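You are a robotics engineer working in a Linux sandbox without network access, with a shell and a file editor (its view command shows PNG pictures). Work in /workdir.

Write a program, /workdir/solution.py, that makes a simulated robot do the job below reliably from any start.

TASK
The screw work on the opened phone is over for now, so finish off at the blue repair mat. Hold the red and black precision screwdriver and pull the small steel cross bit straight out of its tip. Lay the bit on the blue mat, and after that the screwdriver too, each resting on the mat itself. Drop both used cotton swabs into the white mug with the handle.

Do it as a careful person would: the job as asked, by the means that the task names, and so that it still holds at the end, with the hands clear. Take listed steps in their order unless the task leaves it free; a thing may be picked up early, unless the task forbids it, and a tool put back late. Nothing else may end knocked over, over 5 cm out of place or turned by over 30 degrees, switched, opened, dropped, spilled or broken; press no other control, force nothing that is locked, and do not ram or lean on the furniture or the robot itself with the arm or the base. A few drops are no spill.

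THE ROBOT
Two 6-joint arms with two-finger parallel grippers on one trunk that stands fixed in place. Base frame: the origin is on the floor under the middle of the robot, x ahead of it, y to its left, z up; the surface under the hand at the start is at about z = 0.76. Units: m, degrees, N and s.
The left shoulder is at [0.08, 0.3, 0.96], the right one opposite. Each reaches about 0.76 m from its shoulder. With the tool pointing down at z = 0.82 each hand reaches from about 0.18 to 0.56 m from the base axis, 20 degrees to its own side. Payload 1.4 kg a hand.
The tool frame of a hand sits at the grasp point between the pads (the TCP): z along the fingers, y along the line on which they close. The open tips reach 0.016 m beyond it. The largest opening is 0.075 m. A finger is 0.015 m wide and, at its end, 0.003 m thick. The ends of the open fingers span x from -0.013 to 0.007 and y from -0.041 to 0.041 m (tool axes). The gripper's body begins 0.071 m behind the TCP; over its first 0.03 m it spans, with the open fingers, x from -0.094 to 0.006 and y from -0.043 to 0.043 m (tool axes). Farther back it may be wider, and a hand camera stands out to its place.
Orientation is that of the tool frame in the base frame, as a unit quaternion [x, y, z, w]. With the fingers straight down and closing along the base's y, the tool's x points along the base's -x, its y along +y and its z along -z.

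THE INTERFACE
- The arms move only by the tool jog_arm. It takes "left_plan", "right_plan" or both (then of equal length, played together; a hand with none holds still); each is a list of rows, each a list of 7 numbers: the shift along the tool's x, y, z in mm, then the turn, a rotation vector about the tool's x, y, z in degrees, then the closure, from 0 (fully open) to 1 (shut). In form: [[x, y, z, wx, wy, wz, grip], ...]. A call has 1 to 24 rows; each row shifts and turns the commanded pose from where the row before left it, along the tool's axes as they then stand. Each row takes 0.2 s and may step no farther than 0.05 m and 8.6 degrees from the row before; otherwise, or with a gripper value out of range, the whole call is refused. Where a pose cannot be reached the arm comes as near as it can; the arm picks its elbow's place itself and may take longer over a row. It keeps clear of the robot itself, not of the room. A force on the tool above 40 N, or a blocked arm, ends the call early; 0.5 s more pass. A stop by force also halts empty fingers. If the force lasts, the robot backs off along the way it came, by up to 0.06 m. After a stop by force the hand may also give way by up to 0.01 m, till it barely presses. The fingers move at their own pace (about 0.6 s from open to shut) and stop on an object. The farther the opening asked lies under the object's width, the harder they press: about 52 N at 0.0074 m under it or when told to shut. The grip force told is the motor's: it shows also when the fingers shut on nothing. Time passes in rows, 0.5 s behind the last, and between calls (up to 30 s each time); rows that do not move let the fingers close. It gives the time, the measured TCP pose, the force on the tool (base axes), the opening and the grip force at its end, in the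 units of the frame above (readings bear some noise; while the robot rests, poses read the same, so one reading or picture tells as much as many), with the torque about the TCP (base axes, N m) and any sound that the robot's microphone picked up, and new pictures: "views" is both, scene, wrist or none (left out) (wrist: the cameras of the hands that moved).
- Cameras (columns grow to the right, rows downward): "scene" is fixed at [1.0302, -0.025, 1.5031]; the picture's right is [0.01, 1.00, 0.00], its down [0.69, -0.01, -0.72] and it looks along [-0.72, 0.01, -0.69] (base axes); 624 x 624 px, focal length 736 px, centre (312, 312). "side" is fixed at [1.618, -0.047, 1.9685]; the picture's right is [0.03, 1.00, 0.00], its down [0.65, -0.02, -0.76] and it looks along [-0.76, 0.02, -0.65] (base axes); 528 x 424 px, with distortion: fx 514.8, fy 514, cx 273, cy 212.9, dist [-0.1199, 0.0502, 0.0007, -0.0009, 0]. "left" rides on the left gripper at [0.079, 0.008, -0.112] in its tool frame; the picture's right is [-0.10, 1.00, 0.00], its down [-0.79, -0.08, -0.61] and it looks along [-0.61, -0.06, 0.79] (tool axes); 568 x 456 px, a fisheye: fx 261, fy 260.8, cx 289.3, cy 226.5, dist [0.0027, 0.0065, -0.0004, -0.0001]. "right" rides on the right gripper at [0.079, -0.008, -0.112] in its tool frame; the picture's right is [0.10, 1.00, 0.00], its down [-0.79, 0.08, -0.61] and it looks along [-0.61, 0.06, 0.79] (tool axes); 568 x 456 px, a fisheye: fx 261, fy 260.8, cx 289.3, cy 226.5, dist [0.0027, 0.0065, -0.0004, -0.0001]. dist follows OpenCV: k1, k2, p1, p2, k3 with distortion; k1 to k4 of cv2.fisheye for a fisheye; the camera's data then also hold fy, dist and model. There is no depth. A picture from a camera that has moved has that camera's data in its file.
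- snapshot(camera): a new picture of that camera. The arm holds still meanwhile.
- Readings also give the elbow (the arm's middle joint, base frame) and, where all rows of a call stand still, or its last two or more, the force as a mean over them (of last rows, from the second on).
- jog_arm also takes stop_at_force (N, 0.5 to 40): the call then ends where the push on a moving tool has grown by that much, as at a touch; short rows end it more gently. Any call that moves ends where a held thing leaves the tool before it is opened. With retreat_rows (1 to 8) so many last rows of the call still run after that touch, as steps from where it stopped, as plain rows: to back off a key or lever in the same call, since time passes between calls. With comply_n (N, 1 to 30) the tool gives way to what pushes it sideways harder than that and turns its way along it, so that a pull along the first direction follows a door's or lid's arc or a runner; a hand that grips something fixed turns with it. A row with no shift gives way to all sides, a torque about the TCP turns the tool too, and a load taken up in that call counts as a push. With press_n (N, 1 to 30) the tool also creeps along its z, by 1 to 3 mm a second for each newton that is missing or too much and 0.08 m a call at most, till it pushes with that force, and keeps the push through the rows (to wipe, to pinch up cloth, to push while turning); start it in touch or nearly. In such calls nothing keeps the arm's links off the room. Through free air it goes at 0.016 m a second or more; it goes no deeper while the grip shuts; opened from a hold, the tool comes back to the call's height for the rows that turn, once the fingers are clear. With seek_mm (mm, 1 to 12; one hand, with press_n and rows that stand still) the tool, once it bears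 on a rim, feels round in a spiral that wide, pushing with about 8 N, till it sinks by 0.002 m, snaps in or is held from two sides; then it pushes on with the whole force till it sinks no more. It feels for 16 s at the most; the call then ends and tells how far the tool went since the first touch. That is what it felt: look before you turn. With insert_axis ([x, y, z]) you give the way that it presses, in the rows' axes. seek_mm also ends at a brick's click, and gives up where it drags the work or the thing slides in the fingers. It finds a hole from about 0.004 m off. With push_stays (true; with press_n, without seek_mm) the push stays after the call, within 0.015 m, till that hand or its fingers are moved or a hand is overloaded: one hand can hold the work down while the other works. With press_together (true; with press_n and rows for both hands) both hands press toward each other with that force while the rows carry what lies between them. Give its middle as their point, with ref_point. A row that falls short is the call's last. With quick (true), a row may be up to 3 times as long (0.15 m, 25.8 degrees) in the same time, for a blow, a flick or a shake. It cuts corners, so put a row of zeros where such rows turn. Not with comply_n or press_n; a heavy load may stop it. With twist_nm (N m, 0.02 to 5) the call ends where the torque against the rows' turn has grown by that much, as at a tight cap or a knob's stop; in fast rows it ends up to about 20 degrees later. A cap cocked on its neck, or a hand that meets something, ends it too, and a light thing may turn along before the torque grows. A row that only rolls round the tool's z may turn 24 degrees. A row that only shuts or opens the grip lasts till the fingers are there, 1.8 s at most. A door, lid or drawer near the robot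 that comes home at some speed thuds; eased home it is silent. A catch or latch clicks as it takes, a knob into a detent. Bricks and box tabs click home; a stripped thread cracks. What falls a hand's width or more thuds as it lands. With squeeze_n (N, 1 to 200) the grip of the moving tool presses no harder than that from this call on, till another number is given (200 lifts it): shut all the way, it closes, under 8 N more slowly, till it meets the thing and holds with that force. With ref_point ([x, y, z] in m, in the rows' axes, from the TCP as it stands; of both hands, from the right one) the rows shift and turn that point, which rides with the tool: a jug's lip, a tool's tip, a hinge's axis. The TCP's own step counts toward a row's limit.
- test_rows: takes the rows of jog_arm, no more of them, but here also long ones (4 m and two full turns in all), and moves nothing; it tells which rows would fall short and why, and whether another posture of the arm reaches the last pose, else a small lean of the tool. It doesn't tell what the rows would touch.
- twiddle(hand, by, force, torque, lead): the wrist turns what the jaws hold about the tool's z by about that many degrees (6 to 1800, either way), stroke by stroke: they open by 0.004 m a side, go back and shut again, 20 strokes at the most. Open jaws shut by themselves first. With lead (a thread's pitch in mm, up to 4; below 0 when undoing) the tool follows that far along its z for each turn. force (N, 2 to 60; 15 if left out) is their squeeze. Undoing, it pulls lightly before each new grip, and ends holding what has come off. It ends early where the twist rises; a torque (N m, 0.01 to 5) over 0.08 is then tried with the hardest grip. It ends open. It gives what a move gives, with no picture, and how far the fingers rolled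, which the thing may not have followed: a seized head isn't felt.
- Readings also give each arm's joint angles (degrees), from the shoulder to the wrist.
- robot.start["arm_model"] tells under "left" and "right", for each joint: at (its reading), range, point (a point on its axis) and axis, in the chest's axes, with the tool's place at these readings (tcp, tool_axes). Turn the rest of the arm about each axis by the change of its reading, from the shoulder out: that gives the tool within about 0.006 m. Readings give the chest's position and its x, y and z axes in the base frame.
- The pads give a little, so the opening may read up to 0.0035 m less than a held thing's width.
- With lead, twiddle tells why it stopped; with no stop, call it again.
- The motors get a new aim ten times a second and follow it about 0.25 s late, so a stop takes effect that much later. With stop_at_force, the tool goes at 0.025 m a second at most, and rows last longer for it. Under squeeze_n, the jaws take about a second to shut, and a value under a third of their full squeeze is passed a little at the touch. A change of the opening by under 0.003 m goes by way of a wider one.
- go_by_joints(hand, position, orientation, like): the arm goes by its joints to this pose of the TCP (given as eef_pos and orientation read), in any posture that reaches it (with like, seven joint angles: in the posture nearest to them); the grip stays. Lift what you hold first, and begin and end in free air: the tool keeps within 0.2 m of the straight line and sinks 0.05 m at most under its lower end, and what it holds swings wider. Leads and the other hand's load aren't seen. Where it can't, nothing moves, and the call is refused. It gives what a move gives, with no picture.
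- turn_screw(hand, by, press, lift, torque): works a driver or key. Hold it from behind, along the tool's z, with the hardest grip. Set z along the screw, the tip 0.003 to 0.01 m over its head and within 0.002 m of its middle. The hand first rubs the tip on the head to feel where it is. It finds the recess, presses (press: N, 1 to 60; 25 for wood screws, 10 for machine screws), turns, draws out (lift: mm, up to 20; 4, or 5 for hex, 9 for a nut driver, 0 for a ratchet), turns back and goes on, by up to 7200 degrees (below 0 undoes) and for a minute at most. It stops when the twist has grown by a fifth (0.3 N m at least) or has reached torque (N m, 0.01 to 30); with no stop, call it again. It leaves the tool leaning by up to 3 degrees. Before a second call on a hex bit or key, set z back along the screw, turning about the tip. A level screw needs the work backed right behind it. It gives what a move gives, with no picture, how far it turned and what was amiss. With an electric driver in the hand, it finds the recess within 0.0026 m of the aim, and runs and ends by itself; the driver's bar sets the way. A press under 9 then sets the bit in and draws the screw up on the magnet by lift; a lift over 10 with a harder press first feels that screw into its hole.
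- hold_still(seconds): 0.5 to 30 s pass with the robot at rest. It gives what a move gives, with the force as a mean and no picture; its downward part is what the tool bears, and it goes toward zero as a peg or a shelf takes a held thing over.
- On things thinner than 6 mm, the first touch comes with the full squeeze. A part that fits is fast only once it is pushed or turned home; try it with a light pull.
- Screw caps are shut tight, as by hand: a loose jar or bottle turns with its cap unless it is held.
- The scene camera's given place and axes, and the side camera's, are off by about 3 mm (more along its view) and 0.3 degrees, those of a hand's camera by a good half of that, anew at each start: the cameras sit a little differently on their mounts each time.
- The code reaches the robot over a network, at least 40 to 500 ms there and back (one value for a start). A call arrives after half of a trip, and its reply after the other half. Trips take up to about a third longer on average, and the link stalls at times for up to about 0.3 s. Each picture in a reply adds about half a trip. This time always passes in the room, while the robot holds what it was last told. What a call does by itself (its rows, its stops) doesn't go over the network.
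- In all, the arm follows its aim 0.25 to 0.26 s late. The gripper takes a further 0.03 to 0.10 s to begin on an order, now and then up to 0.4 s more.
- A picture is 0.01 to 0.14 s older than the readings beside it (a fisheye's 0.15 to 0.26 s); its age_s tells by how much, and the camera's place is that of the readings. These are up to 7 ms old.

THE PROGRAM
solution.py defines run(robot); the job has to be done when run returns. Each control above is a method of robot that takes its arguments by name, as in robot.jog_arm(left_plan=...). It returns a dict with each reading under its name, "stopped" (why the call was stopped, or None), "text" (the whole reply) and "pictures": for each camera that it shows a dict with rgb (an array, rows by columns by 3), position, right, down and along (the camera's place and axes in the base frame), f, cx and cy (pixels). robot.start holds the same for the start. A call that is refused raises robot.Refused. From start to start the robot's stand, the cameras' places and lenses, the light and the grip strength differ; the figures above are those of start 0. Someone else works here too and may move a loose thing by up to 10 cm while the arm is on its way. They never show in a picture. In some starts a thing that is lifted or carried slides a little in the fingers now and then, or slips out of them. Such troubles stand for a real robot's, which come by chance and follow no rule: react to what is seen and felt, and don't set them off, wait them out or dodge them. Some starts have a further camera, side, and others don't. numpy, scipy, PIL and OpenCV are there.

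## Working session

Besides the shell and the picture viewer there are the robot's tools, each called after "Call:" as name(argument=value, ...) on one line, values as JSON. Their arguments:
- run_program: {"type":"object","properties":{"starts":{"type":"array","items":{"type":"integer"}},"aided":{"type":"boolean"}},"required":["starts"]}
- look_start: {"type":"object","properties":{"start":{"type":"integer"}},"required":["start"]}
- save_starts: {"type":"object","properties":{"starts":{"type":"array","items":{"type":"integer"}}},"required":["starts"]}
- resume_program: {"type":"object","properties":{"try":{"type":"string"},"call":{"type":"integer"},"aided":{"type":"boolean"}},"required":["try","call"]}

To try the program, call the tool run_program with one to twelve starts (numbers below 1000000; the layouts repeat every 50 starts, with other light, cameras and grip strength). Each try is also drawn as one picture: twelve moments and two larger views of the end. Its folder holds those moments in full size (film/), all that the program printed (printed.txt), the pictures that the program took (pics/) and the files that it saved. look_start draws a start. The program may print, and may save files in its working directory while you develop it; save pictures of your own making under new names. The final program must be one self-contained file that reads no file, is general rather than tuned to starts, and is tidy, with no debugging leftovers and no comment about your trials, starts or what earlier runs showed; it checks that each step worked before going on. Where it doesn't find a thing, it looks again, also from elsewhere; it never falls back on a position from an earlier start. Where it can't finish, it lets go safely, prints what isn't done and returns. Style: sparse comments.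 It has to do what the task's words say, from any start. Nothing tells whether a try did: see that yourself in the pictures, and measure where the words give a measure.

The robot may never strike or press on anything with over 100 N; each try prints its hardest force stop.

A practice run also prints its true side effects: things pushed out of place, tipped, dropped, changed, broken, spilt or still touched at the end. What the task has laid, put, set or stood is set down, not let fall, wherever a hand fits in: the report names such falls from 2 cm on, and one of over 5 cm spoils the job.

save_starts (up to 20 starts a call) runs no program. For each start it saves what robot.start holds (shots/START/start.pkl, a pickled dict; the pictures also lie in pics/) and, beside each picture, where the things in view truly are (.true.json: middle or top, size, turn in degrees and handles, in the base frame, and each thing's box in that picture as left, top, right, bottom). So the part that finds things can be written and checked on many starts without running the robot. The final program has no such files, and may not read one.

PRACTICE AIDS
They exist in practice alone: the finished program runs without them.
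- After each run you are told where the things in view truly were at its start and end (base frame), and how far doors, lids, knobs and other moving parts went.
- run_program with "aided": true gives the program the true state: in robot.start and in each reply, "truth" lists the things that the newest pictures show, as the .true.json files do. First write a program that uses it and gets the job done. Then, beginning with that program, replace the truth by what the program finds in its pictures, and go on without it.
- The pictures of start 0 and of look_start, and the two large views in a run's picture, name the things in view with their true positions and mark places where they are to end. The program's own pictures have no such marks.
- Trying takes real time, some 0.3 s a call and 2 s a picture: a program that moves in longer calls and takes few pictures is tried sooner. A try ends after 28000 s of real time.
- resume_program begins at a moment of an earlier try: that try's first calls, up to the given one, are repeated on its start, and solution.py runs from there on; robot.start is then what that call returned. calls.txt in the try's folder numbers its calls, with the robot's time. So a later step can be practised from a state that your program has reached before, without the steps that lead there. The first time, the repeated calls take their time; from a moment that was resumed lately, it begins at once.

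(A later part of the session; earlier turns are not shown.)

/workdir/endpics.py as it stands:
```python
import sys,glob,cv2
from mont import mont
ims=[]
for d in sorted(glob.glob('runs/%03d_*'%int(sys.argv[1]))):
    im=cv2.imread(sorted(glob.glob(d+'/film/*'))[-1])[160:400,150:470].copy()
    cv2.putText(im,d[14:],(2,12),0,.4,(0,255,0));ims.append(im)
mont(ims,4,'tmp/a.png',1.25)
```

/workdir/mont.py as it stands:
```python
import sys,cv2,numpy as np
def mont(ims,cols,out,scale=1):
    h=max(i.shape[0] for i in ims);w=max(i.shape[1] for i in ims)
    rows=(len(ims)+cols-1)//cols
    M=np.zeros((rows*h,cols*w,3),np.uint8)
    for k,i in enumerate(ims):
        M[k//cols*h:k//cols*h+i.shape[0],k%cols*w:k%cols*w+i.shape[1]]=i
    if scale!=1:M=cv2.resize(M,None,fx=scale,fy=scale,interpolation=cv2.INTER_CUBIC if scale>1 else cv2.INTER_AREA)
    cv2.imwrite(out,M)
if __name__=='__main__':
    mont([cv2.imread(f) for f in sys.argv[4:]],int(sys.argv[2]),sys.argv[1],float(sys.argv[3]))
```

View /workdir/tmp/a.png

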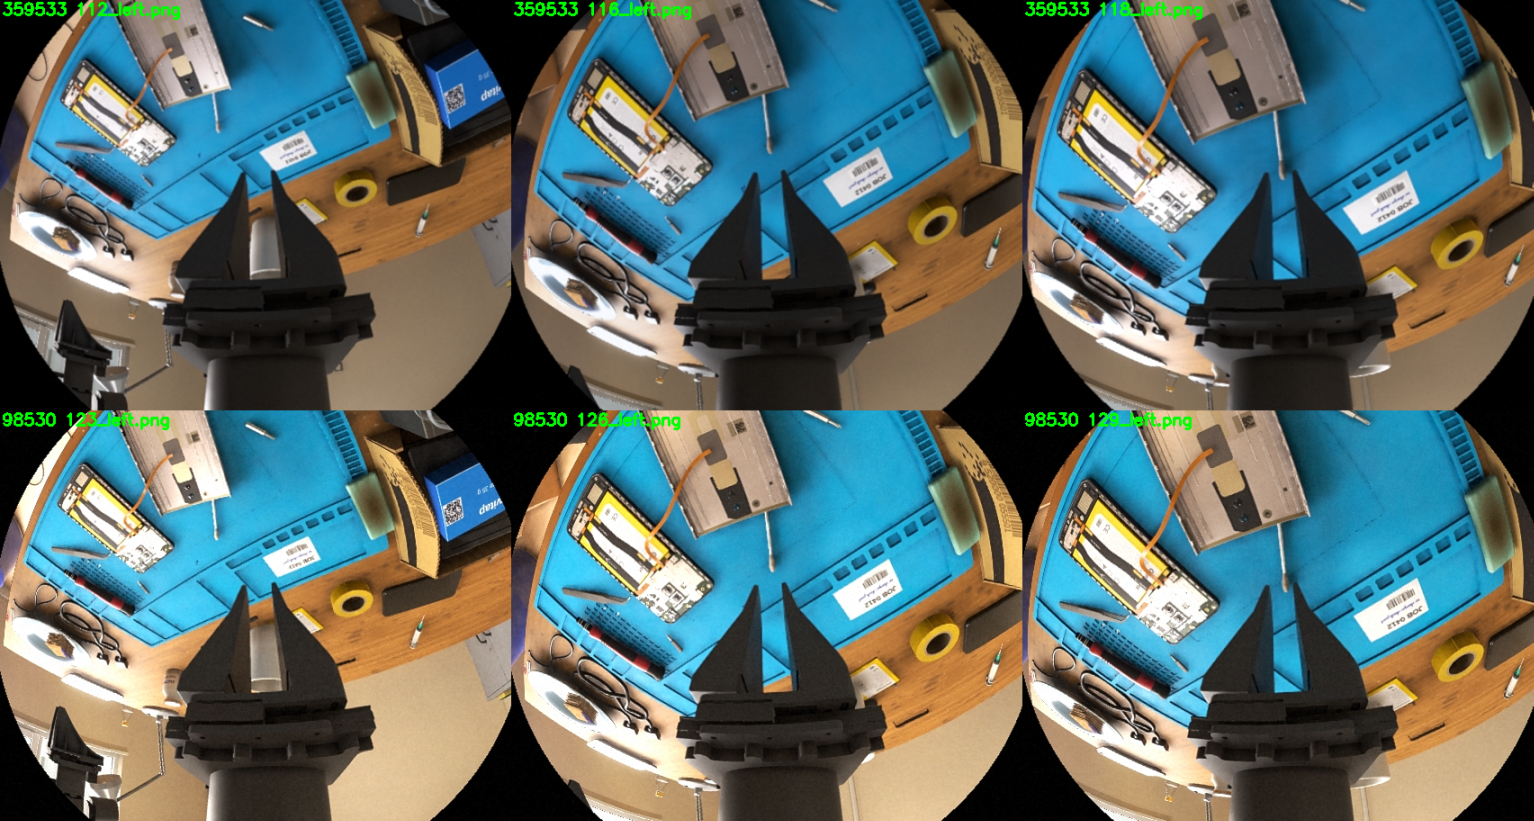

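Call:
run_program(starts=[1538,7539,23540,58541,109542,186543,297544,405545,531546,668547,793548,921549])

```text
start 1538: the program ran to its end; ended at 249 s after 132 calls; force stops 0; side effects: none; picture: runs/039_start1538/film.png
truly, at the start (base frame, m): precision screwdriver middle [0.277, -0.166, 0.772], turned 10.0 degrees; silicone repair mat middle [0.418, 0.078, 0.763], turned -90.0 degrees; used cotton swab middle [0.459, 0.087, 0.765], turned -69.0 degrees; mug middle [0.658, 0.054, 0.808], turned -90.0 degrees; used cotton swab middle [0.42, 0.149, 0.765], turned 147.0 degrees; pry pick middle [0.36, 0.398, 0.855], turned -80.0 degrees; wrapper scrap middle [0.439, -0.35, 0.791], turned -131.0 degrees; cracker middle [0.421, -0.365, 0.789], turned -133.0 degrees; cracker middle [0.42, -0.362, 0.784], turned -129.0 degrees; cracker middle [0.42, -0.36, 0.78], turned -131.0 degrees; foam pad case lid middle [0.378, 0.395, 0.851], turned to -0.0 degrees (shut 0.0, open 170.0); cracker middle [0.419, -0.357, 0.775], turned -134.0 degrees; plastic spacer frame middle [0.395, 0.388, 0.857], turned -100.0 degrees; black foam pad middle [0.378, 0.395, 0.837], turned -109.0 degrees; cracker middle [0.419, -0.355, 0.771], turned -131.0 degrees; foam pad case middle [0.378, 0.395, 0.84], turned -109.0 degrees
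truly, at the end (base frame, m): precision screwdriver middle [0.393, -0.074, 0.771], turned 89.0 degrees; silicone repair mat middle [0.418, 0.078, 0.763], turned -90.0 degrees; used cotton swab middle [0.669, 0.063, 0.8], turned -27.0 degrees; mug middle [0.658, 0.054, 0.808], turned -90.0 degrees; used cotton swab middle [0.658, 0.071, 0.787], turned 171.0 degrees; pry pick middle [0.36, 0.398, 0.855], turned -80.0 degrees; foam pad case lid middle [0.378, 0.395, 0.851], turned to -0.0 degrees (shut 0.0, open 170.0); pry pick case lid middle [0.382, 0.411, 0.873], turned to -0.0 degrees (shut 0.0, open 170.0); plastic spacer frame middle [0.395, 0.388, 0.857], turned -100.0 degrees; pry pick case middle [0.382, 0.411, 0.862], turned -109.0 degrees; black foam pad middle [0.378, 0.395, 0.837], turned -109.0 degrees; foam pad case middle [0.378, 0.395, 0.84], turned -109.0 degrees; pry pick middle [0.365, 0.437, 0.855], turned 60.0 degrees; wrapper scrap middle [0.439, -0.35, 0.791], turned -131.0 degrees; cracker middle [0.421, -0.365, 0.789], turned -133.0 degrees; cracker middle [0.42, -0.362, 0.784], turned -129.0 degrees
truly, parts that move: foam pad case lid turns from 0 (shut) to 170 (open) degrees: -0 at the start, -0 to -0 on the way, -0 at the end; pry pick case lid turns from 0 (shut) to 170 (open) degrees: -0 at the start, -0 to -0 on the way, -0 at the end; tweezer leaf turns from 3 (shut) to 0 (open) degrees: 3.2 at the start, 3.2 to 3.2 on the way, 3.2 at the end; screwdriver swivel cap turns from 0 (shut) to 360 (open) degrees: 0 at the start, -1.1 to 0.9 on the way, 0.9 at the end; battery plug turns from 0 (shut) to 80 (open) degrees: -0 at the start, -0 to -0 on the way, -0 at the end; new battery plug turns from 0 (shut) to 80 (open) degrees: 80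 at the start, 80 to 80 on the way, 80 at the end
The job is done.

start 7539: the program ran to its end; ended at 232 s after 128 calls; force stops 0; side effects: none; picture: runs/039_start7539/film.png
truly, at the start (base frame, m): precision screwdriver middle [0.227, -0.166, 0.772], turned 10.0 degrees; silicone repair mat middle [0.368, 0.078, 0.763], turned -90.0 degrees; used cotton swab middle [0.409, 0.087, 0.765], turned -69.0 degrees; mug middle [0.608, 0.054, 0.808], turned -90.0 degrees; used cotton swab middle [0.37, 0.149, 0.765], turned 147.0 degrees; wrapper scrap middle [0.389, -0.35, 0.791], turned -131.0 degrees; plastic spacer frame middle [0.345, 0.388, 0.857], turned -100.0 degrees; cracker middle [0.371, -0.365, 0.789], turned -133.0 degrees; cracker middle [0.37, -0.362, 0.784], turned -129.0 degrees; cracker middle [0.37, -0.36, 0.78], turned -131.0 degrees; foam pad case lid middle [0.328, 0.395, 0.851], turned to -0.0 degrees (shut 0.0, open 170.0); cracker middle [0.369, -0.357, 0.775], turned -134.0 degrees; scouring pad middle [0.449, 0.295, 0.77]; black foam pad middle [0.328, 0.395, 0.837], turned -109.0 degrees; cracker middle [0.369, -0.355, 0.771], turned -131.0 degrees; foam pad case middle [0.328, 0.395, 0.84], turned -109.0 degrees
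truly, at the end (base frame, m): precision screwdriver middle [0.341, -0.074, 0.771], turned 89.0 degrees; silicone repair mat middle [0.368, 0.078, 0.763], turned -90.0 degrees; mug middle [0.608, 0.054, 0.808], turned -90.0 degrees; used cotton swab middle [0.608, 0.069, 0.788], turned 176.0 degrees; plastic spacer frame middle [0.345, 0.388, 0.857], turned -100.0 degrees; pry pick case lid middle [0.332, 0.411, 0.873], turned to -0.0 degrees (shut 0.0, open 170.0); foam pad case lid middle [0.328, 0.395, 0.851], turned to -0.0 degrees (shut 0.0, open 170.0); pry pick case middle [0.332, 0.411, 0.862], turned -109.0 degrees; black foam pad middle [0.328, 0.395, 0.837], turned -109.0 degrees; pry pick middle [0.31, 0.398, 0.855], turned -80.0 degrees; foam pad case middle [0.328, 0.395, 0.84], turned -109.0 degrees; wrapper scrap middle [0.389, -0.35, 0.791], turned -131.0 degrees; pry pick middle [0.362, 0.439, 0.855], turned -10.0 degrees; cracker middle [0.371, -0.365, 0.789], turned -133.0 degrees; solder paste box middle [0.437, 0.401, 0.815], turned -81.0 degrees; cracker middle [0.37, -0.362, 0.784], turned -129.0 degrees
truly, parts that move: foam pad case lid turns from 0 (shut) to 170 (open) degrees: -0 at the start, -0 to -0 on the way, -0 at the end; pry pick case lid turns from 0 (shut) to 170 (open) degrees: -0 at the start, -0 to -0 on the way, -0 at the end; tweezer leaf turns from 3 (shut) to 0 (open) degrees: 3.2 at the start, 3.2 to 3.2 on the way, 3.2 at the end; screwdriver swivel cap turns from 0 (shut) to 360 (open) degrees: 0 at the start, -0.7 to 0 on the way, -0.5 at the end; battery plug turns from 0 (shut) to 80 (open) degrees: -0 at the start, -0 to -0 on the way, -0 at the end; new battery plug turns from 0 (shut) to 80 (open) degrees: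 80 at the start, 80 to 80 on the way, 80 at the end
The job is done.

start 23540: the program ran to its end; ended at 232 s after 142 calls; force stops 0; side effects: none; picture: runs/039_start23540/film.png
truly, at the start (base frame, m): precision screwdriver middle [0.277, -0.166, 0.772], turned 10.0 degrees; silicone repair mat middle [0.418, 0.078, 0.763], turned -90.0 degrees; used cotton swab middle [0.459, 0.087, 0.765], turned -69.0 degrees; mug middle [0.658, 0.054, 0.808], turned -90.0 degrees; used cotton swab middle [0.42, 0.149, 0.765], turned 147.0 degrees; plastic spacer frame middle [0.395, 0.388, 0.857], turned -100.0 degrees; foam pad case lid middle [0.378, 0.395, 0.851], turned to -0.0 degrees (shut 0.0, open 170.0); pry pick middle [0.36, 0.398, 0.855], turned -80.0 degrees; black foam pad middle [0.378, 0.395, 0.837], turned -109.0 degrees; foam pad case middle [0.378, 0.395, 0.84], turned -109.0 degrees; pry pick case lid middle [0.382, 0.411, 0.873], turned to -0.0 degrees (shut 0.0, open 170.0); wrapper scrap middle [0.439, -0.35, 0.791], turned -131.0 degrees; pry pick case middle [0.382, 0.411, 0.862], turned -109.0 degrees; cracker middle [0.421, -0.365, 0.789], turned -133.0 degrees; cracker middle [0.42, -0.362, 0.784], turned -129.0 degrees; cracker middle [0.42, -0.36, 0.78], turned -131.0 degrees
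truly, at the end (base frame, m): precision screwdriver middle [0.391, -0.075, 0.771], turned 89.0 degrees; silicone repair mat middle [0.418, 0.078, 0.763], turned -90.0 degrees; used cotton swab middle [0.669, 0.065, 0.8], turned -28.0 degrees; mug middle [0.658, 0.054, 0.808], turned -90.0 degrees; used cotton swab middle [0.658, 0.073, 0.787], turned 167.0 degrees; plastic spacer frame middle [0.395, 0.388, 0.857], turned -100.0 degrees; pry pick case lid middle [0.382, 0.411, 0.873], turned to -0.0 degrees (shut 0.0, open 170.0); foam pad case lid middle [0.378, 0.395, 0.851], turned to -0.0 degrees (shut 0.0, open 170.0); pry pick middle [0.36, 0.398, 0.855], turned -80.0 degrees; pry pick case middle [0.382, 0.411, 0.862], turned -109.0 degrees; black foam pad middle [0.378, 0.395, 0.837], turned -109.0 degrees; foam pad case middle [0.378, 0.395, 0.84], turned -109.0 degrees; pry pick middle [0.412, 0.439, 0.855], turned -10.0 degrees; pry pick middle [0.365, 0.437, 0.855], turned 60.0 degrees; wrapper scrap middle [0.439, -0.35, 0.791], turned -131.0 degrees; cracker middle [0.421, -0.365, 0.789], turned -133.0 degrees
truly, parts that move: foam pad case lid turns from 0 (shut) to 170 (open) degrees: -0 at the start, -0 to -0 on the way, -0 at the end; pry pick case lid turns from 0 (shut) to 170 (open) degrees: -0 at the start, -0 to -0 on the way, -0 at the end; tweezer leaf turns from 3 (shut) to 0 (open) degrees: 3.2 at the start, 3.2 to 3.2 on the way, 3.2 at the end; screwdriver swivel cap turns from 0 (shut) to 360 (open) degrees: 0 at the start, -0.9 to 0 on the way, -0.2 at the end; battery plug turns from 0 (shut) to 80 (open) degrees: -0 at the start, -0 to -0 on the way, -0 at the end; new battery plug turns from 0 (shut) to 80 (open) degrees: 80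 at the start, 80 to 80 on the way, 80 at the end
drop_swabs: it is no longer where it was seen
The job is done.

start 58541: the program ran to its end; ended at 219 s after 132 calls; force stops 0; side effects: none; picture: runs/039_start58541/film.png
truly, at the start (base frame, m): precision screwdriver middle [0.277, -0.166, 0.772], turned 10.0 degrees; silicone repair mat middle [0.418, 0.078, 0.763], turned -90.0 degrees; used cotton swab middle [0.459, 0.087, 0.765], turned -69.0 degrees; mug middle [0.658, 0.054, 0.808], turned -90.0 degrees; used cotton swab middle [0.42, 0.149, 0.765], turned 147.0 degrees; pry pick middle [0.36, 0.398, 0.855], turned -80.0 degrees; wrapper scrap middle [0.439, -0.35, 0.791], turned -131.0 degrees; cracker middle [0.421, -0.365, 0.789], turned -133.0 degrees; cracker middle [0.42, -0.362, 0.784], turned -129.0 degrees; cracker middle [0.42, -0.36, 0.78], turned -131.0 degrees; foam pad case lid middle [0.378, 0.395, 0.851], turned to -0.0 degrees (shut 0.0, open 170.0); cracker middle [0.419, -0.357, 0.775], turned -134.0 degrees; plastic spacer frame middle [0.395, 0.388, 0.857], turned -100.0 degrees; black foam pad middle [0.378, 0.395, 0.837], turned -109.0 degrees; foam pad case middle [0.378, 0.395, 0.84], turned -109.0 degrees; cracker middle [0.419, -0.355, 0.771], turned -131.0 degrees
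truly, at the end (base frame, m): precision screwdriver middle [0.398, -0.076, 0.771], turned 96.0 degrees; silicone repair mat middle [0.418, 0.078, 0.763], turned -90.0 degrees; used cotton swab middle [0.667, 0.064, 0.799], turned -29.0 degrees; mug middle [0.658, 0.054, 0.808], turned -90.0 degrees; used cotton swab middle [0.665, 0.06, 0.799], turned 152.0 degrees; foam pad case lid middle [0.378, 0.395, 0.851], turned to -0.0 degrees (shut 0.0, open 170.0); pry pick case lid middle [0.382, 0.411, 0.873], turned to -0.0 degrees (shut 0.0, open 170.0); pry pick case middle [0.382, 0.411, 0.862], turned -109.0 degrees; black foam pad middle [0.378, 0.395, 0.837], turned -109.0 degrees; foam pad case middle [0.378, 0.395, 0.84], turned -109.0 degrees; wrapper scrap middle [0.439, -0.35, 0.791], turned -131.0 degrees; cracker middle [0.421, -0.365, 0.789], turned -133.0 degrees; cracker middle [0.42, -0.362, 0.784], turned -129.0 degrees; cracker middle [0.42, -0.36, 0.78], turned -131.0 degrees; multimeter box lid middle [0.348, 0.439, 0.83], turned to -0.0 degrees (shut 0.0, open 150.0); cracker middle [0.419, -0.357, 0.775], turned -134.0 degrees
truly, parts that move: foam pad case lid turns from 0 (shut) to 170 (open) degrees: -0 at the start, -0 to -0 on the way, -0 at the end; pry pick case lid turns from 0 (shut) to 170 (open) degrees: -0 at the start, -0 to -0 on the way, -0 at the end; tweezer leaf turns from 3 (shut) to 0 (open) degrees: 3.2 at the start, 3.2 to 3.2 on the way, 3.2 at the end; screwdriver swivel cap turns from 0 (shut) to 360 (open) degrees: 0 at the start, -0.3 to 0 on the way, -0 at the end; battery plug turns from 0 (shut) to 80 (open) degrees: -0 at the start, -0 to -0 on the way, -0 at the end; new battery plug turns from 0 (shut) to 80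 (open) degrees: 80 at the start, 80 to 80 on the way, 80 at the end; multimeter box lid turns from 0 (shut) to 150 (open) degrees: -0 at the start, -0 to -0 on the way, -0 at the end
The job is done.

start 109542: the program ran to its end; ended at 216 s after 131 calls; force stops 0; side effects: none; picture: runs/039_start109542/film.png
truly, at the start (base frame, m): precision screwdriver middle [0.277, -0.166, 0.772], turned 10.0 degrees; silicone repair mat middle [0.418, 0.078, 0.763], turned -90.0 degrees; used cotton swab middle [0.459, 0.087, 0.765], turned -69.0 degrees; mug middle [0.658, 0.054, 0.808], turned -90.0 degrees; used cotton swab middle [0.42, 0.149, 0.765], turned 147.0 degrees; pry pick middle [0.36, 0.398, 0.855], turned -80.0 degrees; wrapper scrap middle [0.439, -0.35, 0.791], turned -131.0 degrees; cracker middle [0.421, -0.365, 0.789], turned -133.0 degrees; cracker middle [0.42, -0.362, 0.784], turned -129.0 degrees; foam pad case lid middle [0.378, 0.395, 0.851], turned to -0.0 degrees (shut 0.0, open 170.0); cracker middle [0.42, -0.36, 0.78], turned -131.0 degrees; cracker middle [0.419, -0.357, 0.775], turned -134.0 degrees; plastic spacer frame middle [0.395, 0.388, 0.857], turned -100.0 degrees; black foam pad middle [0.378, 0.395, 0.837], turned -109.0 degrees; foam pad case middle [0.378, 0.395, 0.84], turned -109.0 degrees; cracker middle [0.419, -0.355, 0.771], turned -131.0 degrees
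truly, at the end (base frame, m): precision screwdriver middle [0.392, -0.075, 0.771], turned 94.0 degrees; silicone repair mat middle [0.418, 0.078, 0.763], turned -90.0 degrees; used cotton swab middle [0.668, 0.063, 0.8], turned -25.0 degrees; mug middle [0.658, 0.054, 0.808], turned -90.0 degrees; used cotton swab middle [0.658, 0.07, 0.788], turned 171.0 degrees; pry pick middle [0.36, 0.398, 0.855], turned -80.0 degrees; foam pad case lid middle [0.378, 0.395, 0.851], turned to -0.0 degrees (shut 0.0, open 170.0); plastic spacer frame middle [0.395, 0.388, 0.857], turned -100.0 degrees; pry pick case lid middle [0.382, 0.411, 0.873], turned to -0.0 degrees (shut 0.0, open 170.0); pry pick case middle [0.382, 0.411, 0.862], turned -109.0 degrees; black foam pad middle [0.378, 0.395, 0.837], turned -109.0 degrees; foam pad case middle [0.378, 0.395, 0.84], turned -109.0 degrees; wrapper scrap middle [0.439, -0.35, 0.791], turned -131.0 degrees; cracker middle [0.421, -0.365, 0.789], turned -133.0 degrees; cracker middle [0.42, -0.362, 0.784], turned -129.0 degrees; pry pick middle [0.365, 0.437, 0.855], turned 60.0 degrees
truly, parts that move: foam pad case lid turns from 0 (shut) to 170 (open) degrees: -0 at the start, -0 to -0 on the way, -0 at the end; pry pick case lid turns from 0 (shut) to 170 (open) degrees: -0 at the start, -0 to -0 on the way, -0 at the end; tweezer leaf turns from 3 (shut) to 0 (open) degrees: 3.2 at the start, 3.2 to 3.2 on the way, 3.2 at the end; screwdriver swivel cap turns from 0 (shut) to 360 (open) degrees: 0 at the start, 0 to 0.7 on the way, 0.2 at the end; battery plug turns from 0 (shut) to 80 (open) degrees: -0 at the start, -0 to -0 on the way, -0 at the end; new battery plug turns from 0 (shut) to 80 (open) degrees: 80 at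 the start, 80 to 80 on the way, 80 at the end
The job is done.

start 186543: the program ran to its end; ended at 215 s after 130 calls; force stops 0; side effects: none; picture: runs/039_start186543/film.png
truly, at the start (base frame, m): precision screwdriver middle [0.277, -0.166, 0.772], turned 10.0 degrees; silicone repair mat middle [0.418, 0.078, 0.763], turned -90.0 degrees; used cotton swab middle [0.459, 0.087, 0.765], turned -69.0 degrees; mug middle [0.658, 0.054, 0.808], turned -90.0 degrees; used cotton swab middle [0.42, 0.149, 0.765], turned 147.0 degrees; pry pick middle [0.36, 0.398, 0.855], turned -80.0 degrees; wrapper scrap middle [0.439, -0.35, 0.791], turned -131.0 degrees; cracker middle [0.421, -0.365, 0.789], turned -133.0 degrees; cracker middle [0.42, -0.362, 0.784], turned -129.0 degrees; cracker middle [0.42, -0.36, 0.78], turned -131.0 degrees; cracker middle [0.419, -0.357, 0.775], turned -134.0 degrees; foam pad case lid middle [0.378, 0.395, 0.851], turned to -0.0 degrees (shut 0.0, open 170.0); cracker middle [0.419, -0.355, 0.771], turned -131.0 degrees; plastic spacer frame middle [0.395, 0.388, 0.857], turned -100.0 degrees; black foam pad middle [0.378, 0.395, 0.837], turned -109.0 degrees; foam pad case middle [0.378, 0.395, 0.84], turned -109.0 degrees
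truly, at the end (base frame, m): precision screwdriver middle [0.395, -0.076, 0.771], turned 95.0 degrees; silicone repair mat middle [0.418, 0.078, 0.763], turned -90.0 degrees; used cotton swab middle [0.671, 0.063, 0.801], turned -27.0 degrees; mug middle [0.658, 0.054, 0.808], turned -90.0 degrees; used cotton swab middle [0.665, 0.065, 0.801], turned 158.0 degrees; pry pick middle [0.36, 0.398, 0.855], turned -80.0 degrees; foam pad case lid middle [0.378, 0.395, 0.851], turned to -0.0 degrees (shut 0.0, open 170.0); plastic spacer frame middle [0.395, 0.388, 0.857], turned -100.0 degrees; pry pick case lid middle [0.382, 0.411, 0.873], turned to -0.0 degrees (shut 0.0, open 170.0); pry pick case middle [0.382, 0.411, 0.862], turned -109.0 degrees; black foam pad middle [0.378, 0.395, 0.837], turned -109.0 degrees; foam pad case middle [0.378, 0.395, 0.84], turned -109.0 degrees; wrapper scrap middle [0.439, -0.35, 0.791], turned -131.0 degrees; cracker middle [0.421, -0.365, 0.789], turned -133.0 degrees; cracker middle [0.42, -0.362, 0.784], turned -129.0 degrees; cracker middle [0.42, -0.36, 0.78], turned -131.0 degrees
truly, parts that move: foam pad case lid turns from 0 (shut) to 170 (open) degrees: -0 at the start, -0 to -0 on the way, -0 at the end; pry pick case lid turns from 0 (shut) to 170 (open) degrees: -0 at the start, -0 to -0 on the way, -0 at the end; tweezer leaf turns from 3 (shut) to 0 (open) degrees: 3.2 at the start, 3.2 to 3.2 on the way, 3.2 at the end; screwdriver swivel cap turns from 0 (shut) to 360 (open) degrees: 0 at the start, -0.3 to 0.4 on the way, 0.4 at the end; battery plug turns from 0 (shut) to 80 (open) degrees: -0 at the start, -0 to -0 on the way, -0 at the end; new battery plug turns from 0 (shut) to 80 (open) degrees: 80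 at the start, 80 to 80 on the way, 80 at the end
The job is done.

start 297544: the program ran to its end; ended at 231 s after 131 calls; force stops 0; side effects: none; picture: runs/039_start297544/film.png
truly, at the start (base frame, m): precision screwdriver middle [0.277, -0.166, 0.772], turned 10.0 degrees; silicone repair mat middle [0.418, 0.078, 0.763], turned -90.0 degrees; used cotton swab middle [0.459, 0.087, 0.765], turned -69.0 degrees; mug middle [0.658, 0.054, 0.808], turned -90.0 degrees; used cotton swab middle [0.42, 0.149, 0.765], turned 147.0 degrees; pry pick middle [0.36, 0.398, 0.855], turned -80.0 degrees; wrapper scrap middle [0.439, -0.35, 0.791], turned -131.0 degrees; cracker middle [0.421, -0.365, 0.789], turned -133.0 degrees; cracker middle [0.42, -0.362, 0.784], turned -129.0 degrees; cracker middle [0.42, -0.36, 0.78], turned -131.0 degrees; cracker middle [0.419, -0.357, 0.775], turned -134.0 degrees; foam pad case lid middle [0.378, 0.395, 0.851], turned to -0.0 degrees (shut 0.0, open 170.0); cracker middle [0.419, -0.355, 0.771], turned -131.0 degrees; plastic spacer frame middle [0.395, 0.388, 0.857], turned -100.0 degrees; black foam pad middle [0.378, 0.395, 0.837], turned -109.0 degrees; foam pad case middle [0.378, 0.395, 0.84], turned -109.0 degrees
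truly, at the end (base frame, m): precision screwdriver middle [0.391, -0.075, 0.771], turned 89.0 degrees; silicone repair mat middle [0.418, 0.078, 0.763], turned -90.0 degrees; mug middle [0.658, 0.054, 0.808], turned -90.0 degrees; pry pick middle [0.36, 0.398, 0.855], turned -80.0 degrees; foam pad case lid middle [0.378, 0.395, 0.851], turned to -0.0 degrees (shut 0.0, open 170.0); pry pick case lid middle [0.382, 0.411, 0.873], turned to -0.0 degrees (shut 0.0, open 170.0); plastic spacer frame middle [0.395, 0.388, 0.857], turned -100.0 degrees; pry pick case middle [0.382, 0.411, 0.862], turned -109.0 degrees; black foam pad middle [0.378, 0.395, 0.837], turned -109.0 degrees; foam pad case middle [0.378, 0.395, 0.84], turned -109.0 degrees; pry pick middle [0.365, 0.437, 0.855], turned 60.0 degrees; wrapper scrap middle [0.439, -0.35, 0.791], turned -131.0 degrees; cracker middle [0.421, -0.365, 0.789], turned -133.0 degrees; cracker middle [0.42, -0.362, 0.784], turned -129.0 degrees; multimeter box lid middle [0.348, 0.439, 0.83], turned to -0.0 degrees (shut 0.0, open 150.0); cracker middle [0.42, -0.36, 0.78], turned -131.0 degrees
truly, parts that move: foam pad case lid turns from 0 (shut) to 170 (open) degrees: -0 at the start, -0 to -0 on the way, -0 at the end; pry pick case lid turns from 0 (shut) to 170 (open) degrees: -0 at the start, -0 to -0 on the way, -0 at the end; tweezer leaf turns from 3 (shut) to 0 (open) degrees: 3.2 at the start, 3.2 to 3.2 on the way, 3.2 at the end; screwdriver swivel cap turns from 0 (shut) to 360 (open) degrees: 0 at the start, 0 to 2.1 on the way, 0.5 at the end; battery plug turns from 0 (shut) to 80 (open) degrees: -0 at the start, -0 to -0 on the way, -0 at the end; new battery plug turns from 0 (shut) to 80 (open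) degrees: 80 at the start, 80 to 80 on the way, 80 at the end; multimeter box lid turns from 0 (shut) to 150 (open) degrees: -0 at the start, -0 to -0 on the way, -0 at the end
The job is done.

start 405545: the program ran to its end; ended at 234 s after 135 calls; force stops 0; side effects: none; picture: runs/039_start405545/film.png
truly, at the start (base frame, m): precision screwdriver middle [0.277, -0.166, 0.772], turned 10.0 degrees; silicone repair mat middle [0.418, 0.078, 0.763], turned -90.0 degrees; used cotton swab middle [0.459, 0.087, 0.765], turned -69.0 degrees; mug middle [0.658, 0.054, 0.808], turned -90.0 degrees; used cotton swab middle [0.42, 0.149, 0.765], turned 147.0 degrees; pry pick middle [0.36, 0.398, 0.855], turned -80.0 degrees; wrapper scrap middle [0.439, -0.35, 0.791], turned -131.0 degrees; cracker middle [0.421, -0.365, 0.789], turned -133.0 degrees; cracker middle [0.42, -0.362, 0.784], turned -129.0 degrees; foam pad case lid middle [0.378, 0.395, 0.851], turned to -0.0 degrees (shut 0.0, open 170.0); cracker middle [0.42, -0.36, 0.78], turned -131.0 degrees; cracker middle [0.419, -0.357, 0.775], turned -134.0 degrees; plastic spacer frame middle [0.395, 0.388, 0.857], turned -100.0 degrees; black foam pad middle [0.378, 0.395, 0.837], turned -109.0 degrees; foam pad case middle [0.378, 0.395, 0.84], turned -109.0 degrees; cracker middle [0.419, -0.355, 0.771], turned -131.0 degrees
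truly, at the end (base frame, m): precision screwdriver middle [0.396, -0.075, 0.771], turned 96.0 degrees; silicone repair mat middle [0.418, 0.078, 0.763], turned -90.0 degrees; used cotton swab middle [0.667, 0.062, 0.799], turned -30.0 degrees; mug middle [0.658, 0.054, 0.808], turned -90.0 degrees; used cotton swab middle [0.658, 0.071, 0.787], turned 170.0 degrees; pry pick middle [0.36, 0.398, 0.855], turned -80.0 degrees; plastic spacer frame middle [0.395, 0.388, 0.857], turned -100.0 degrees; foam pad case lid middle [0.378, 0.395, 0.851], turned to -0.0 degrees (shut 0.0, open 170.0); pry pick case lid middle [0.382, 0.411, 0.873], turned to -0.0 degrees (shut 0.0, open 170.0); pry pick case middle [0.382, 0.411, 0.862], turned -109.0 degrees; black foam pad middle [0.378, 0.395, 0.837], turned -109.0 degrees; foam pad case middle [0.378, 0.395, 0.84], turned -109.0 degrees; wrapper scrap middle [0.439, -0.35, 0.791], turned -131.0 degrees; pry pick middle [0.365, 0.437, 0.855], turned 60.0 degrees; cracker middle [0.421, -0.365, 0.789], turned -133.0 degrees; cracker middle [0.42, -0.362, 0.784], turned -129.0 degrees
truly, parts that move: foam pad case lid turns from 0 (shut) to 170 (open) degrees: -0 at the start, -0 to -0 on the way, -0 at the end; pry pick case lid turns from 0 (shut) to 170 (open) degrees: -0 at the start, -0 to -0 on the way, -0 at the end; tweezer leaf turns from 3 (shut) to 0 (open) degrees: 3.2 at the start, 3.2 to 3.2 on the way, 3.2 at the end; screwdriver swivel cap turns from 0 (shut) to 360 (open) degrees: 0 at the start, -3.9 to 0 on the way, -0.4 at the end; battery plug turns from 0 (shut) to 80 (open) degrees: -0 at the start, -0 to -0 on the way, -0 at the end; new battery plug turns from 0 (shut) to 80 (open) degrees: 80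 at the start, 80 to 80 on the way, 80 at the end
The job is done.

start 531546: the program ran to its end; ended at 321 s after 190 calls; force stops 0; side effects: none; picture: runs/039_start531546/film.png
truly, at the start (base frame, m): precision screwdriver middle [0.277, -0.166, 0.772], turned 10.0 degrees; silicone repair mat middle [0.418, 0.078, 0.763], turned -90.0 degrees; used cotton swab middle [0.459, 0.087, 0.765], turned -69.0 degrees; mug middle [0.658, 0.054, 0.808], turned -90.0 degrees; used cotton swab middle [0.42, 0.149, 0.765], turned 147.0 degrees; pry pick middle [0.36, 0.398, 0.855], turned -80.0 degrees; wrapper scrap middle [0.439, -0.35, 0.791], turned -131.0 degrees; cracker middle [0.421, -0.365, 0.789], turned -133.0 degrees; cracker middle [0.42, -0.362, 0.784], turned -129.0 degrees; cracker middle [0.42, -0.36, 0.78], turned -131.0 degrees; cracker middle [0.419, -0.357, 0.775], turned -134.0 degrees; foam pad case lid middle [0.378, 0.395, 0.851], turned to -0.0 degrees (shut 0.0, open 170.0); cracker middle [0.419, -0.355, 0.771], turned -131.0 degrees; plastic spacer frame middle [0.395, 0.388, 0.857], turned -100.0 degrees; plate middle [0.397, -0.368, 0.774], turned -90.0 degrees; black foam pad middle [0.378, 0.395, 0.837], turned -109.0 degrees
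truly, at the end (base frame, m): precision screwdriver middle [0.392, -0.079, 0.771], turned 89.0 degrees; silicone repair mat middle [0.418, 0.078, 0.763], turned -90.0 degrees; used cotton swab middle [0.669, 0.063, 0.8], turned -27.0 degrees; mug middle [0.658, 0.054, 0.808], turned -90.0 degrees; used cotton swab middle [0.668, 0.068, 0.799], turned -21.0 degrees; pry pick middle [0.36, 0.398, 0.855], turned -80.0 degrees; foam pad case lid middle [0.378, 0.395, 0.851], turned to -0.0 degrees (shut 0.0, open 170.0); plastic spacer frame middle [0.395, 0.388, 0.857], turned -100.0 degrees; pry pick case lid middle [0.382, 0.411, 0.873], turned to -0.0 degrees (shut 0.0, open 170.0); pry pick case middle [0.382, 0.411, 0.862], turned -109.0 degrees; black foam pad middle [0.378, 0.395, 0.837], turned -109.0 degrees; foam pad case middle [0.378, 0.395, 0.84], turned -109.0 degrees; wrapper scrap middle [0.439, -0.35, 0.791], turned -131.0 degrees; cracker middle [0.421, -0.365, 0.789], turned -133.0 degrees; cracker middle [0.42, -0.362, 0.784], turned -129.0 degrees; pry pick middle [0.365, 0.437, 0.855], turned 60.0 degrees
truly, parts that move: foam pad case lid turns from 0 (shut) to 170 (open) degrees: -0 at the start, -0 to -0 on the way, -0 at the end; pry pick case lid turns from 0 (shut) to 170 (open) degrees: -0 at the start, -0 to -0 on the way, -0 at the end; tweezer leaf turns from 3 (shut) to 0 (open) degrees: 3.2 at the start, 3.2 to 3.2 on the way, 3.2 at the end; screwdriver swivel cap turns from 0 (shut) to 360 (open) degrees: 0 at the start, -1.3 to 1.5 on the way, 0.4 at the end; battery plug turns from 0 (shut) to 80 (open) degrees: -0 at the start, -0 to -0 on the way, -0 at the end; new battery plug turns from 0 (shut) to 80 (open) degrees: 80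 at the start, 80 to 80 on the way, 80 at the end
drop_swabs: stopped in row 10 (left hand): the held thing left the tool; the commanded pose is now the measured one
The job is done.

start 668547: the program ran to its end; ended at 236 s after 150 calls; force stops 0; side effects: none; picture: runs/039_start668547/film.png
truly, at the start (base frame, m): precision screwdriver middle [0.277, -0.166, 0.772], turned 10.0 degrees; silicone repair mat middle [0.418, 0.078, 0.763], turned -90.0 degrees; used cotton swab middle [0.459, 0.087, 0.765], turned -69.0 degrees; mug middle [0.658, 0.054, 0.808], turned -90.0 degrees; used cotton swab middle [0.42, 0.149, 0.765], turned 147.0 degrees; pry pick middle [0.36, 0.398, 0.855], turned -80.0 degrees; wrapper scrap middle [0.439, -0.35, 0.791], turned -131.0 degrees; cracker middle [0.421, -0.365, 0.789], turned -133.0 degrees; cracker middle [0.42, -0.362, 0.784], turned -129.0 degrees; cracker middle [0.42, -0.36, 0.78], turned -131.0 degrees; foam pad case lid middle [0.378, 0.395, 0.851], turned to -0.0 degrees (shut 0.0, open 170.0); cracker middle [0.419, -0.357, 0.775], turned -134.0 degrees; plastic spacer frame middle [0.395, 0.388, 0.857], turned -100.0 degrees; cracker middle [0.419, -0.355, 0.771], turned -131.0 degrees; black foam pad middle [0.378, 0.395, 0.837], turned -109.0 degrees; foam pad case middle [0.378, 0.395, 0.84], turned -109.0 degrees
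truly, at the end (base frame, m): precision screwdriver middle [0.391, -0.082, 0.771], turned -90.0 degrees; silicone repair mat middle [0.418, 0.078, 0.763], turned -90.0 degrees; mug middle [0.658, 0.054, 0.808], turned -90.0 degrees; used cotton swab middle [0.658, 0.07, 0.788], turned 173.0 degrees; pry pick middle [0.36, 0.398, 0.855], turned -80.0 degrees; foam pad case lid middle [0.378, 0.395, 0.851], turned to -0.0 degrees (shut 0.0, open 170.0); pry pick case lid middle [0.382, 0.411, 0.873], turned to -0.0 degrees (shut 0.0, open 170.0); plastic spacer frame middle [0.395, 0.388, 0.857], turned -100.0 degrees; pry pick case middle [0.382, 0.411, 0.862], turned -109.0 degrees; black foam pad middle [0.378, 0.395, 0.837], turned -109.0 degrees; foam pad case middle [0.378, 0.395, 0.84], turned -109.0 degrees; wrapper scrap middle [0.439, -0.35, 0.791], turned -131.0 degrees; pry pick middle [0.365, 0.437, 0.855], turned 60.0 degrees; cracker middle [0.421, -0.365, 0.789], turned -133.0 degrees; cracker middle [0.42, -0.362, 0.784], turned -129.0 degrees; cracker middle [0.42, -0.36, 0.78], turned -131.0 degrees
truly, parts that move: foam pad case lid turns from 0 (shut) to 170 (open) degrees: -0 at the start, -0 to -0 on the way, -0 at the end; pry pick case lid turns from 0 (shut) to 170 (open) degrees: -0 at the start, -0 to -0 on the way, -0 at the end; tweezer leaf turns from 3 (shut) to 0 (open) degrees: 3.2 at the start, 3.2 to 3.2 on the way, 3.2 at the end; screwdriver swivel cap turns from 0 (shut) to 360 (open) degrees: 0 at the start, -5.9 to 0 on the way, -1.5 at the end; battery plug turns from 0 (shut) to 80 (open) degrees: -0 at the start, -0 to -0 on the way, -0 at the end; new battery plug turns from 0 (shut) to 80 (open) degrees: 80 at the start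, 80 to 80 on the way, 80 at the end
pull_bit: stopped in row 14 (right hand): the held thing left the tool; the commanded pose is now the measured one
The job is done.

start 793548: the program ran to its end; ended at 253 s after 133 calls; force stops 0; side effects: none; picture: runs/039_start793548/film.png
truly, at the start (base frame, m): precision screwdriver middle [0.277, -0.166, 0.772], turned 10.0 degrees; silicone repair mat middle [0.418, 0.078, 0.763], turned -90.0 degrees; used cotton swab middle [0.459, 0.087, 0.765], turned -69.0 degrees; mug middle [0.658, 0.054, 0.808], turned -90.0 degrees; used cotton swab middle [0.42, 0.149, 0.765], turned 147.0 degrees; pry pick middle [0.36, 0.398, 0.855], turned -80.0 degrees; wrapper scrap middle [0.439, -0.35, 0.791], turned -131.0 degrees; cracker middle [0.421, -0.365, 0.789], turned -133.0 degrees; cracker middle [0.42, -0.362, 0.784], turned -129.0 degrees; cracker middle [0.42, -0.36, 0.78], turned -131.0 degrees; foam pad case lid middle [0.378, 0.395, 0.851], turned to -0.0 degrees (shut 0.0, open 170.0); cracker middle [0.419, -0.357, 0.775], turned -134.0 degrees; plastic spacer frame middle [0.395, 0.388, 0.857], turned -100.0 degrees; cracker middle [0.419, -0.355, 0.771], turned -131.0 degrees; black foam pad middle [0.378, 0.395, 0.837], turned -109.0 degrees; foam pad case middle [0.378, 0.395, 0.84], turned -109.0 degrees
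truly, at the end (base frame, m): precision screwdriver middle [0.391, -0.076, 0.771], turned 95.0 degrees; silicone repair mat middle [0.418, 0.078, 0.763], turned -90.0 degrees; mug middle [0.658, 0.054, 0.808], turned -90.0 degrees; used cotton swab middle [0.667, 0.067, 0.799], turned 155.0 degrees; pry pick middle [0.36, 0.398, 0.855], turned -80.0 degrees; foam pad case lid middle [0.378, 0.395, 0.851], turned to -0.0 degrees (shut 0.0, open 170.0); plastic spacer frame middle [0.395, 0.388, 0.857], turned -100.0 degrees; pry pick case lid middle [0.382, 0.411, 0.873], turned to -0.0 degrees (shut 0.0, open 170.0); pry pick case middle [0.382, 0.411, 0.862], turned -109.0 degrees; black foam pad middle [0.378, 0.395, 0.837], turned -109.0 degrees; foam pad case middle [0.378, 0.395, 0.84], turned -109.0 degrees; wrapper scrap middle [0.439, -0.35, 0.791], turned -131.0 degrees; cracker middle [0.421, -0.365, 0.789], turned -133.0 degrees; pry pick middle [0.365, 0.437, 0.855], turned 60.0 degrees; cracker middle [0.42, -0.362, 0.784], turned -129.0 degrees; cracker middle [0.42, -0.36, 0.78], turned -131.0 degrees
truly, parts that move: foam pad case lid turns from 0 (shut) to 170 (open) degrees: -0 at the start, -0 to -0 on the way, -0 at the end; pry pick case lid turns from 0 (shut) to 170 (open) degrees: -0 at the start, -0 to -0 on the way, -0 at the end; tweezer leaf turns from 3 (shut) to 0 (open) degrees: 3.2 at the start, 3.2 to 3.2 on the way, 3.2 at the end; screwdriver swivel cap turns from 0 (shut) to 360 (open) degrees: 0 at the start, -1.8 to 0 on the way, -1.6 at the end; battery plug turns from 0 (shut) to 80 (open) degrees: -0 at the start, -0 to -0 on the way, -0 at the end; new battery plug turns from 0 (shut) to 80 (open) degrees: 80 at the start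, 80 to 80 on the way, 80 at the end
The job is done.

start 921549: the program ran to its end; ended at 239 s after 131 calls; force stops 0; side effects: none; picture: runs/039_start921549/film.png
truly, at the start (base frame, m): precision screwdriver middle [0.277, -0.166, 0.772], turned 10.0 degrees; silicone repair mat middle [0.418, 0.078, 0.763], turned -90.0 degrees; used cotton swab middle [0.459, 0.087, 0.765], turned -69.0 degrees; mug middle [0.658, 0.054, 0.808], turned -90.0 degrees; used cotton swab middle [0.42, 0.149, 0.765], turned 147.0 degrees; wrapper scrap middle [0.439, -0.35, 0.791], turned -131.0 degrees; pry pick middle [0.36, 0.398, 0.855], turned -80.0 degrees; cracker middle [0.421, -0.365, 0.789], turned -133.0 degrees; cracker middle [0.42, -0.362, 0.784], turned -129.0 degrees; cracker middle [0.42, -0.36, 0.78], turned -131.0 degrees; cracker middle [0.419, -0.357, 0.775], turned -134.0 degrees; foam pad case lid middle [0.378, 0.395, 0.851], turned to -0.0 degrees (shut 0.0, open 170.0); cracker middle [0.419, -0.355, 0.771], turned -131.0 degrees; cracker middle [0.418, -0.352, 0.766], turned -131.0 degrees; plate middle [0.397, -0.368, 0.774], turned -90.0 degrees; plastic spacer frame middle [0.395, 0.388, 0.857], turned -100.0 degrees
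truly, at the end (base frame, m): precision screwdriver middle [0.397, -0.074, 0.771], turned 95.0 degrees; silicone repair mat middle [0.418, 0.078, 0.763], turned -90.0 degrees; used cotton swab middle [0.666, 0.065, 0.798], turned -25.0 degrees; mug middle [0.658, 0.054, 0.808], turned -90.0 degrees; used cotton swab middle [0.664, 0.06, 0.799], turned 156.0 degrees; pry pick middle [0.36, 0.398, 0.855], turned -80.0 degrees; foam pad case lid middle [0.378, 0.395, 0.851], turned to -0.0 degrees (shut 0.0, open 170.0); plastic spacer frame middle [0.395, 0.388, 0.857], turned -100.0 degrees; pry pick case lid middle [0.382, 0.411, 0.873], turned to -0.0 degrees (shut 0.0, open 170.0); wrapper scrap middle [0.439, -0.35, 0.791], turned -131.0 degrees; pry pick case middle [0.382, 0.411, 0.862], turned -109.0 degrees; black foam pad middle [0.378, 0.395, 0.837], turned -109.0 degrees; foam pad case middle [0.378, 0.395, 0.84], turned -109.0 degrees; cracker middle [0.421, -0.365, 0.789], turned -133.0 degrees; cracker middle [0.42, -0.362, 0.784], turned -129.0 degrees; cracker middle [0.42, -0.36, 0.78], turned -131.0 degrees
truly, parts that move: foam pad case lid turns from 0 (shut) to 170 (open) degrees: -0 at the start, -0 to -0 on the way, -0 at the end; pry pick case lid turns from 0 (shut) to 170 (open) degrees: -0 at the start, -0 to -0 on the way, -0 at the end; tweezer leaf turns from 3 (shut) to 0 (open) degrees: 3.2 at the start, 3.2 to 3.2 on the way, 3.2 at the end; screwdriver swivel cap turns from 0 (shut) to 360 (open) degrees: 0 at the start, -0.5 to 0.4 on the way, 0.3 at the end; battery plug turns from 0 (shut) to 80 (open) degrees: -0 at the start, -0 to -0 on the way, -0 at the end; new battery plug turns from 0 (shut) to 80 (open) degrees: 80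 at the start, 80 to 80 on the way, 80 at the end
The job is done.
```

```bash
cd /workdir && python3 endpics.py 39
```

```text
(no output)
```

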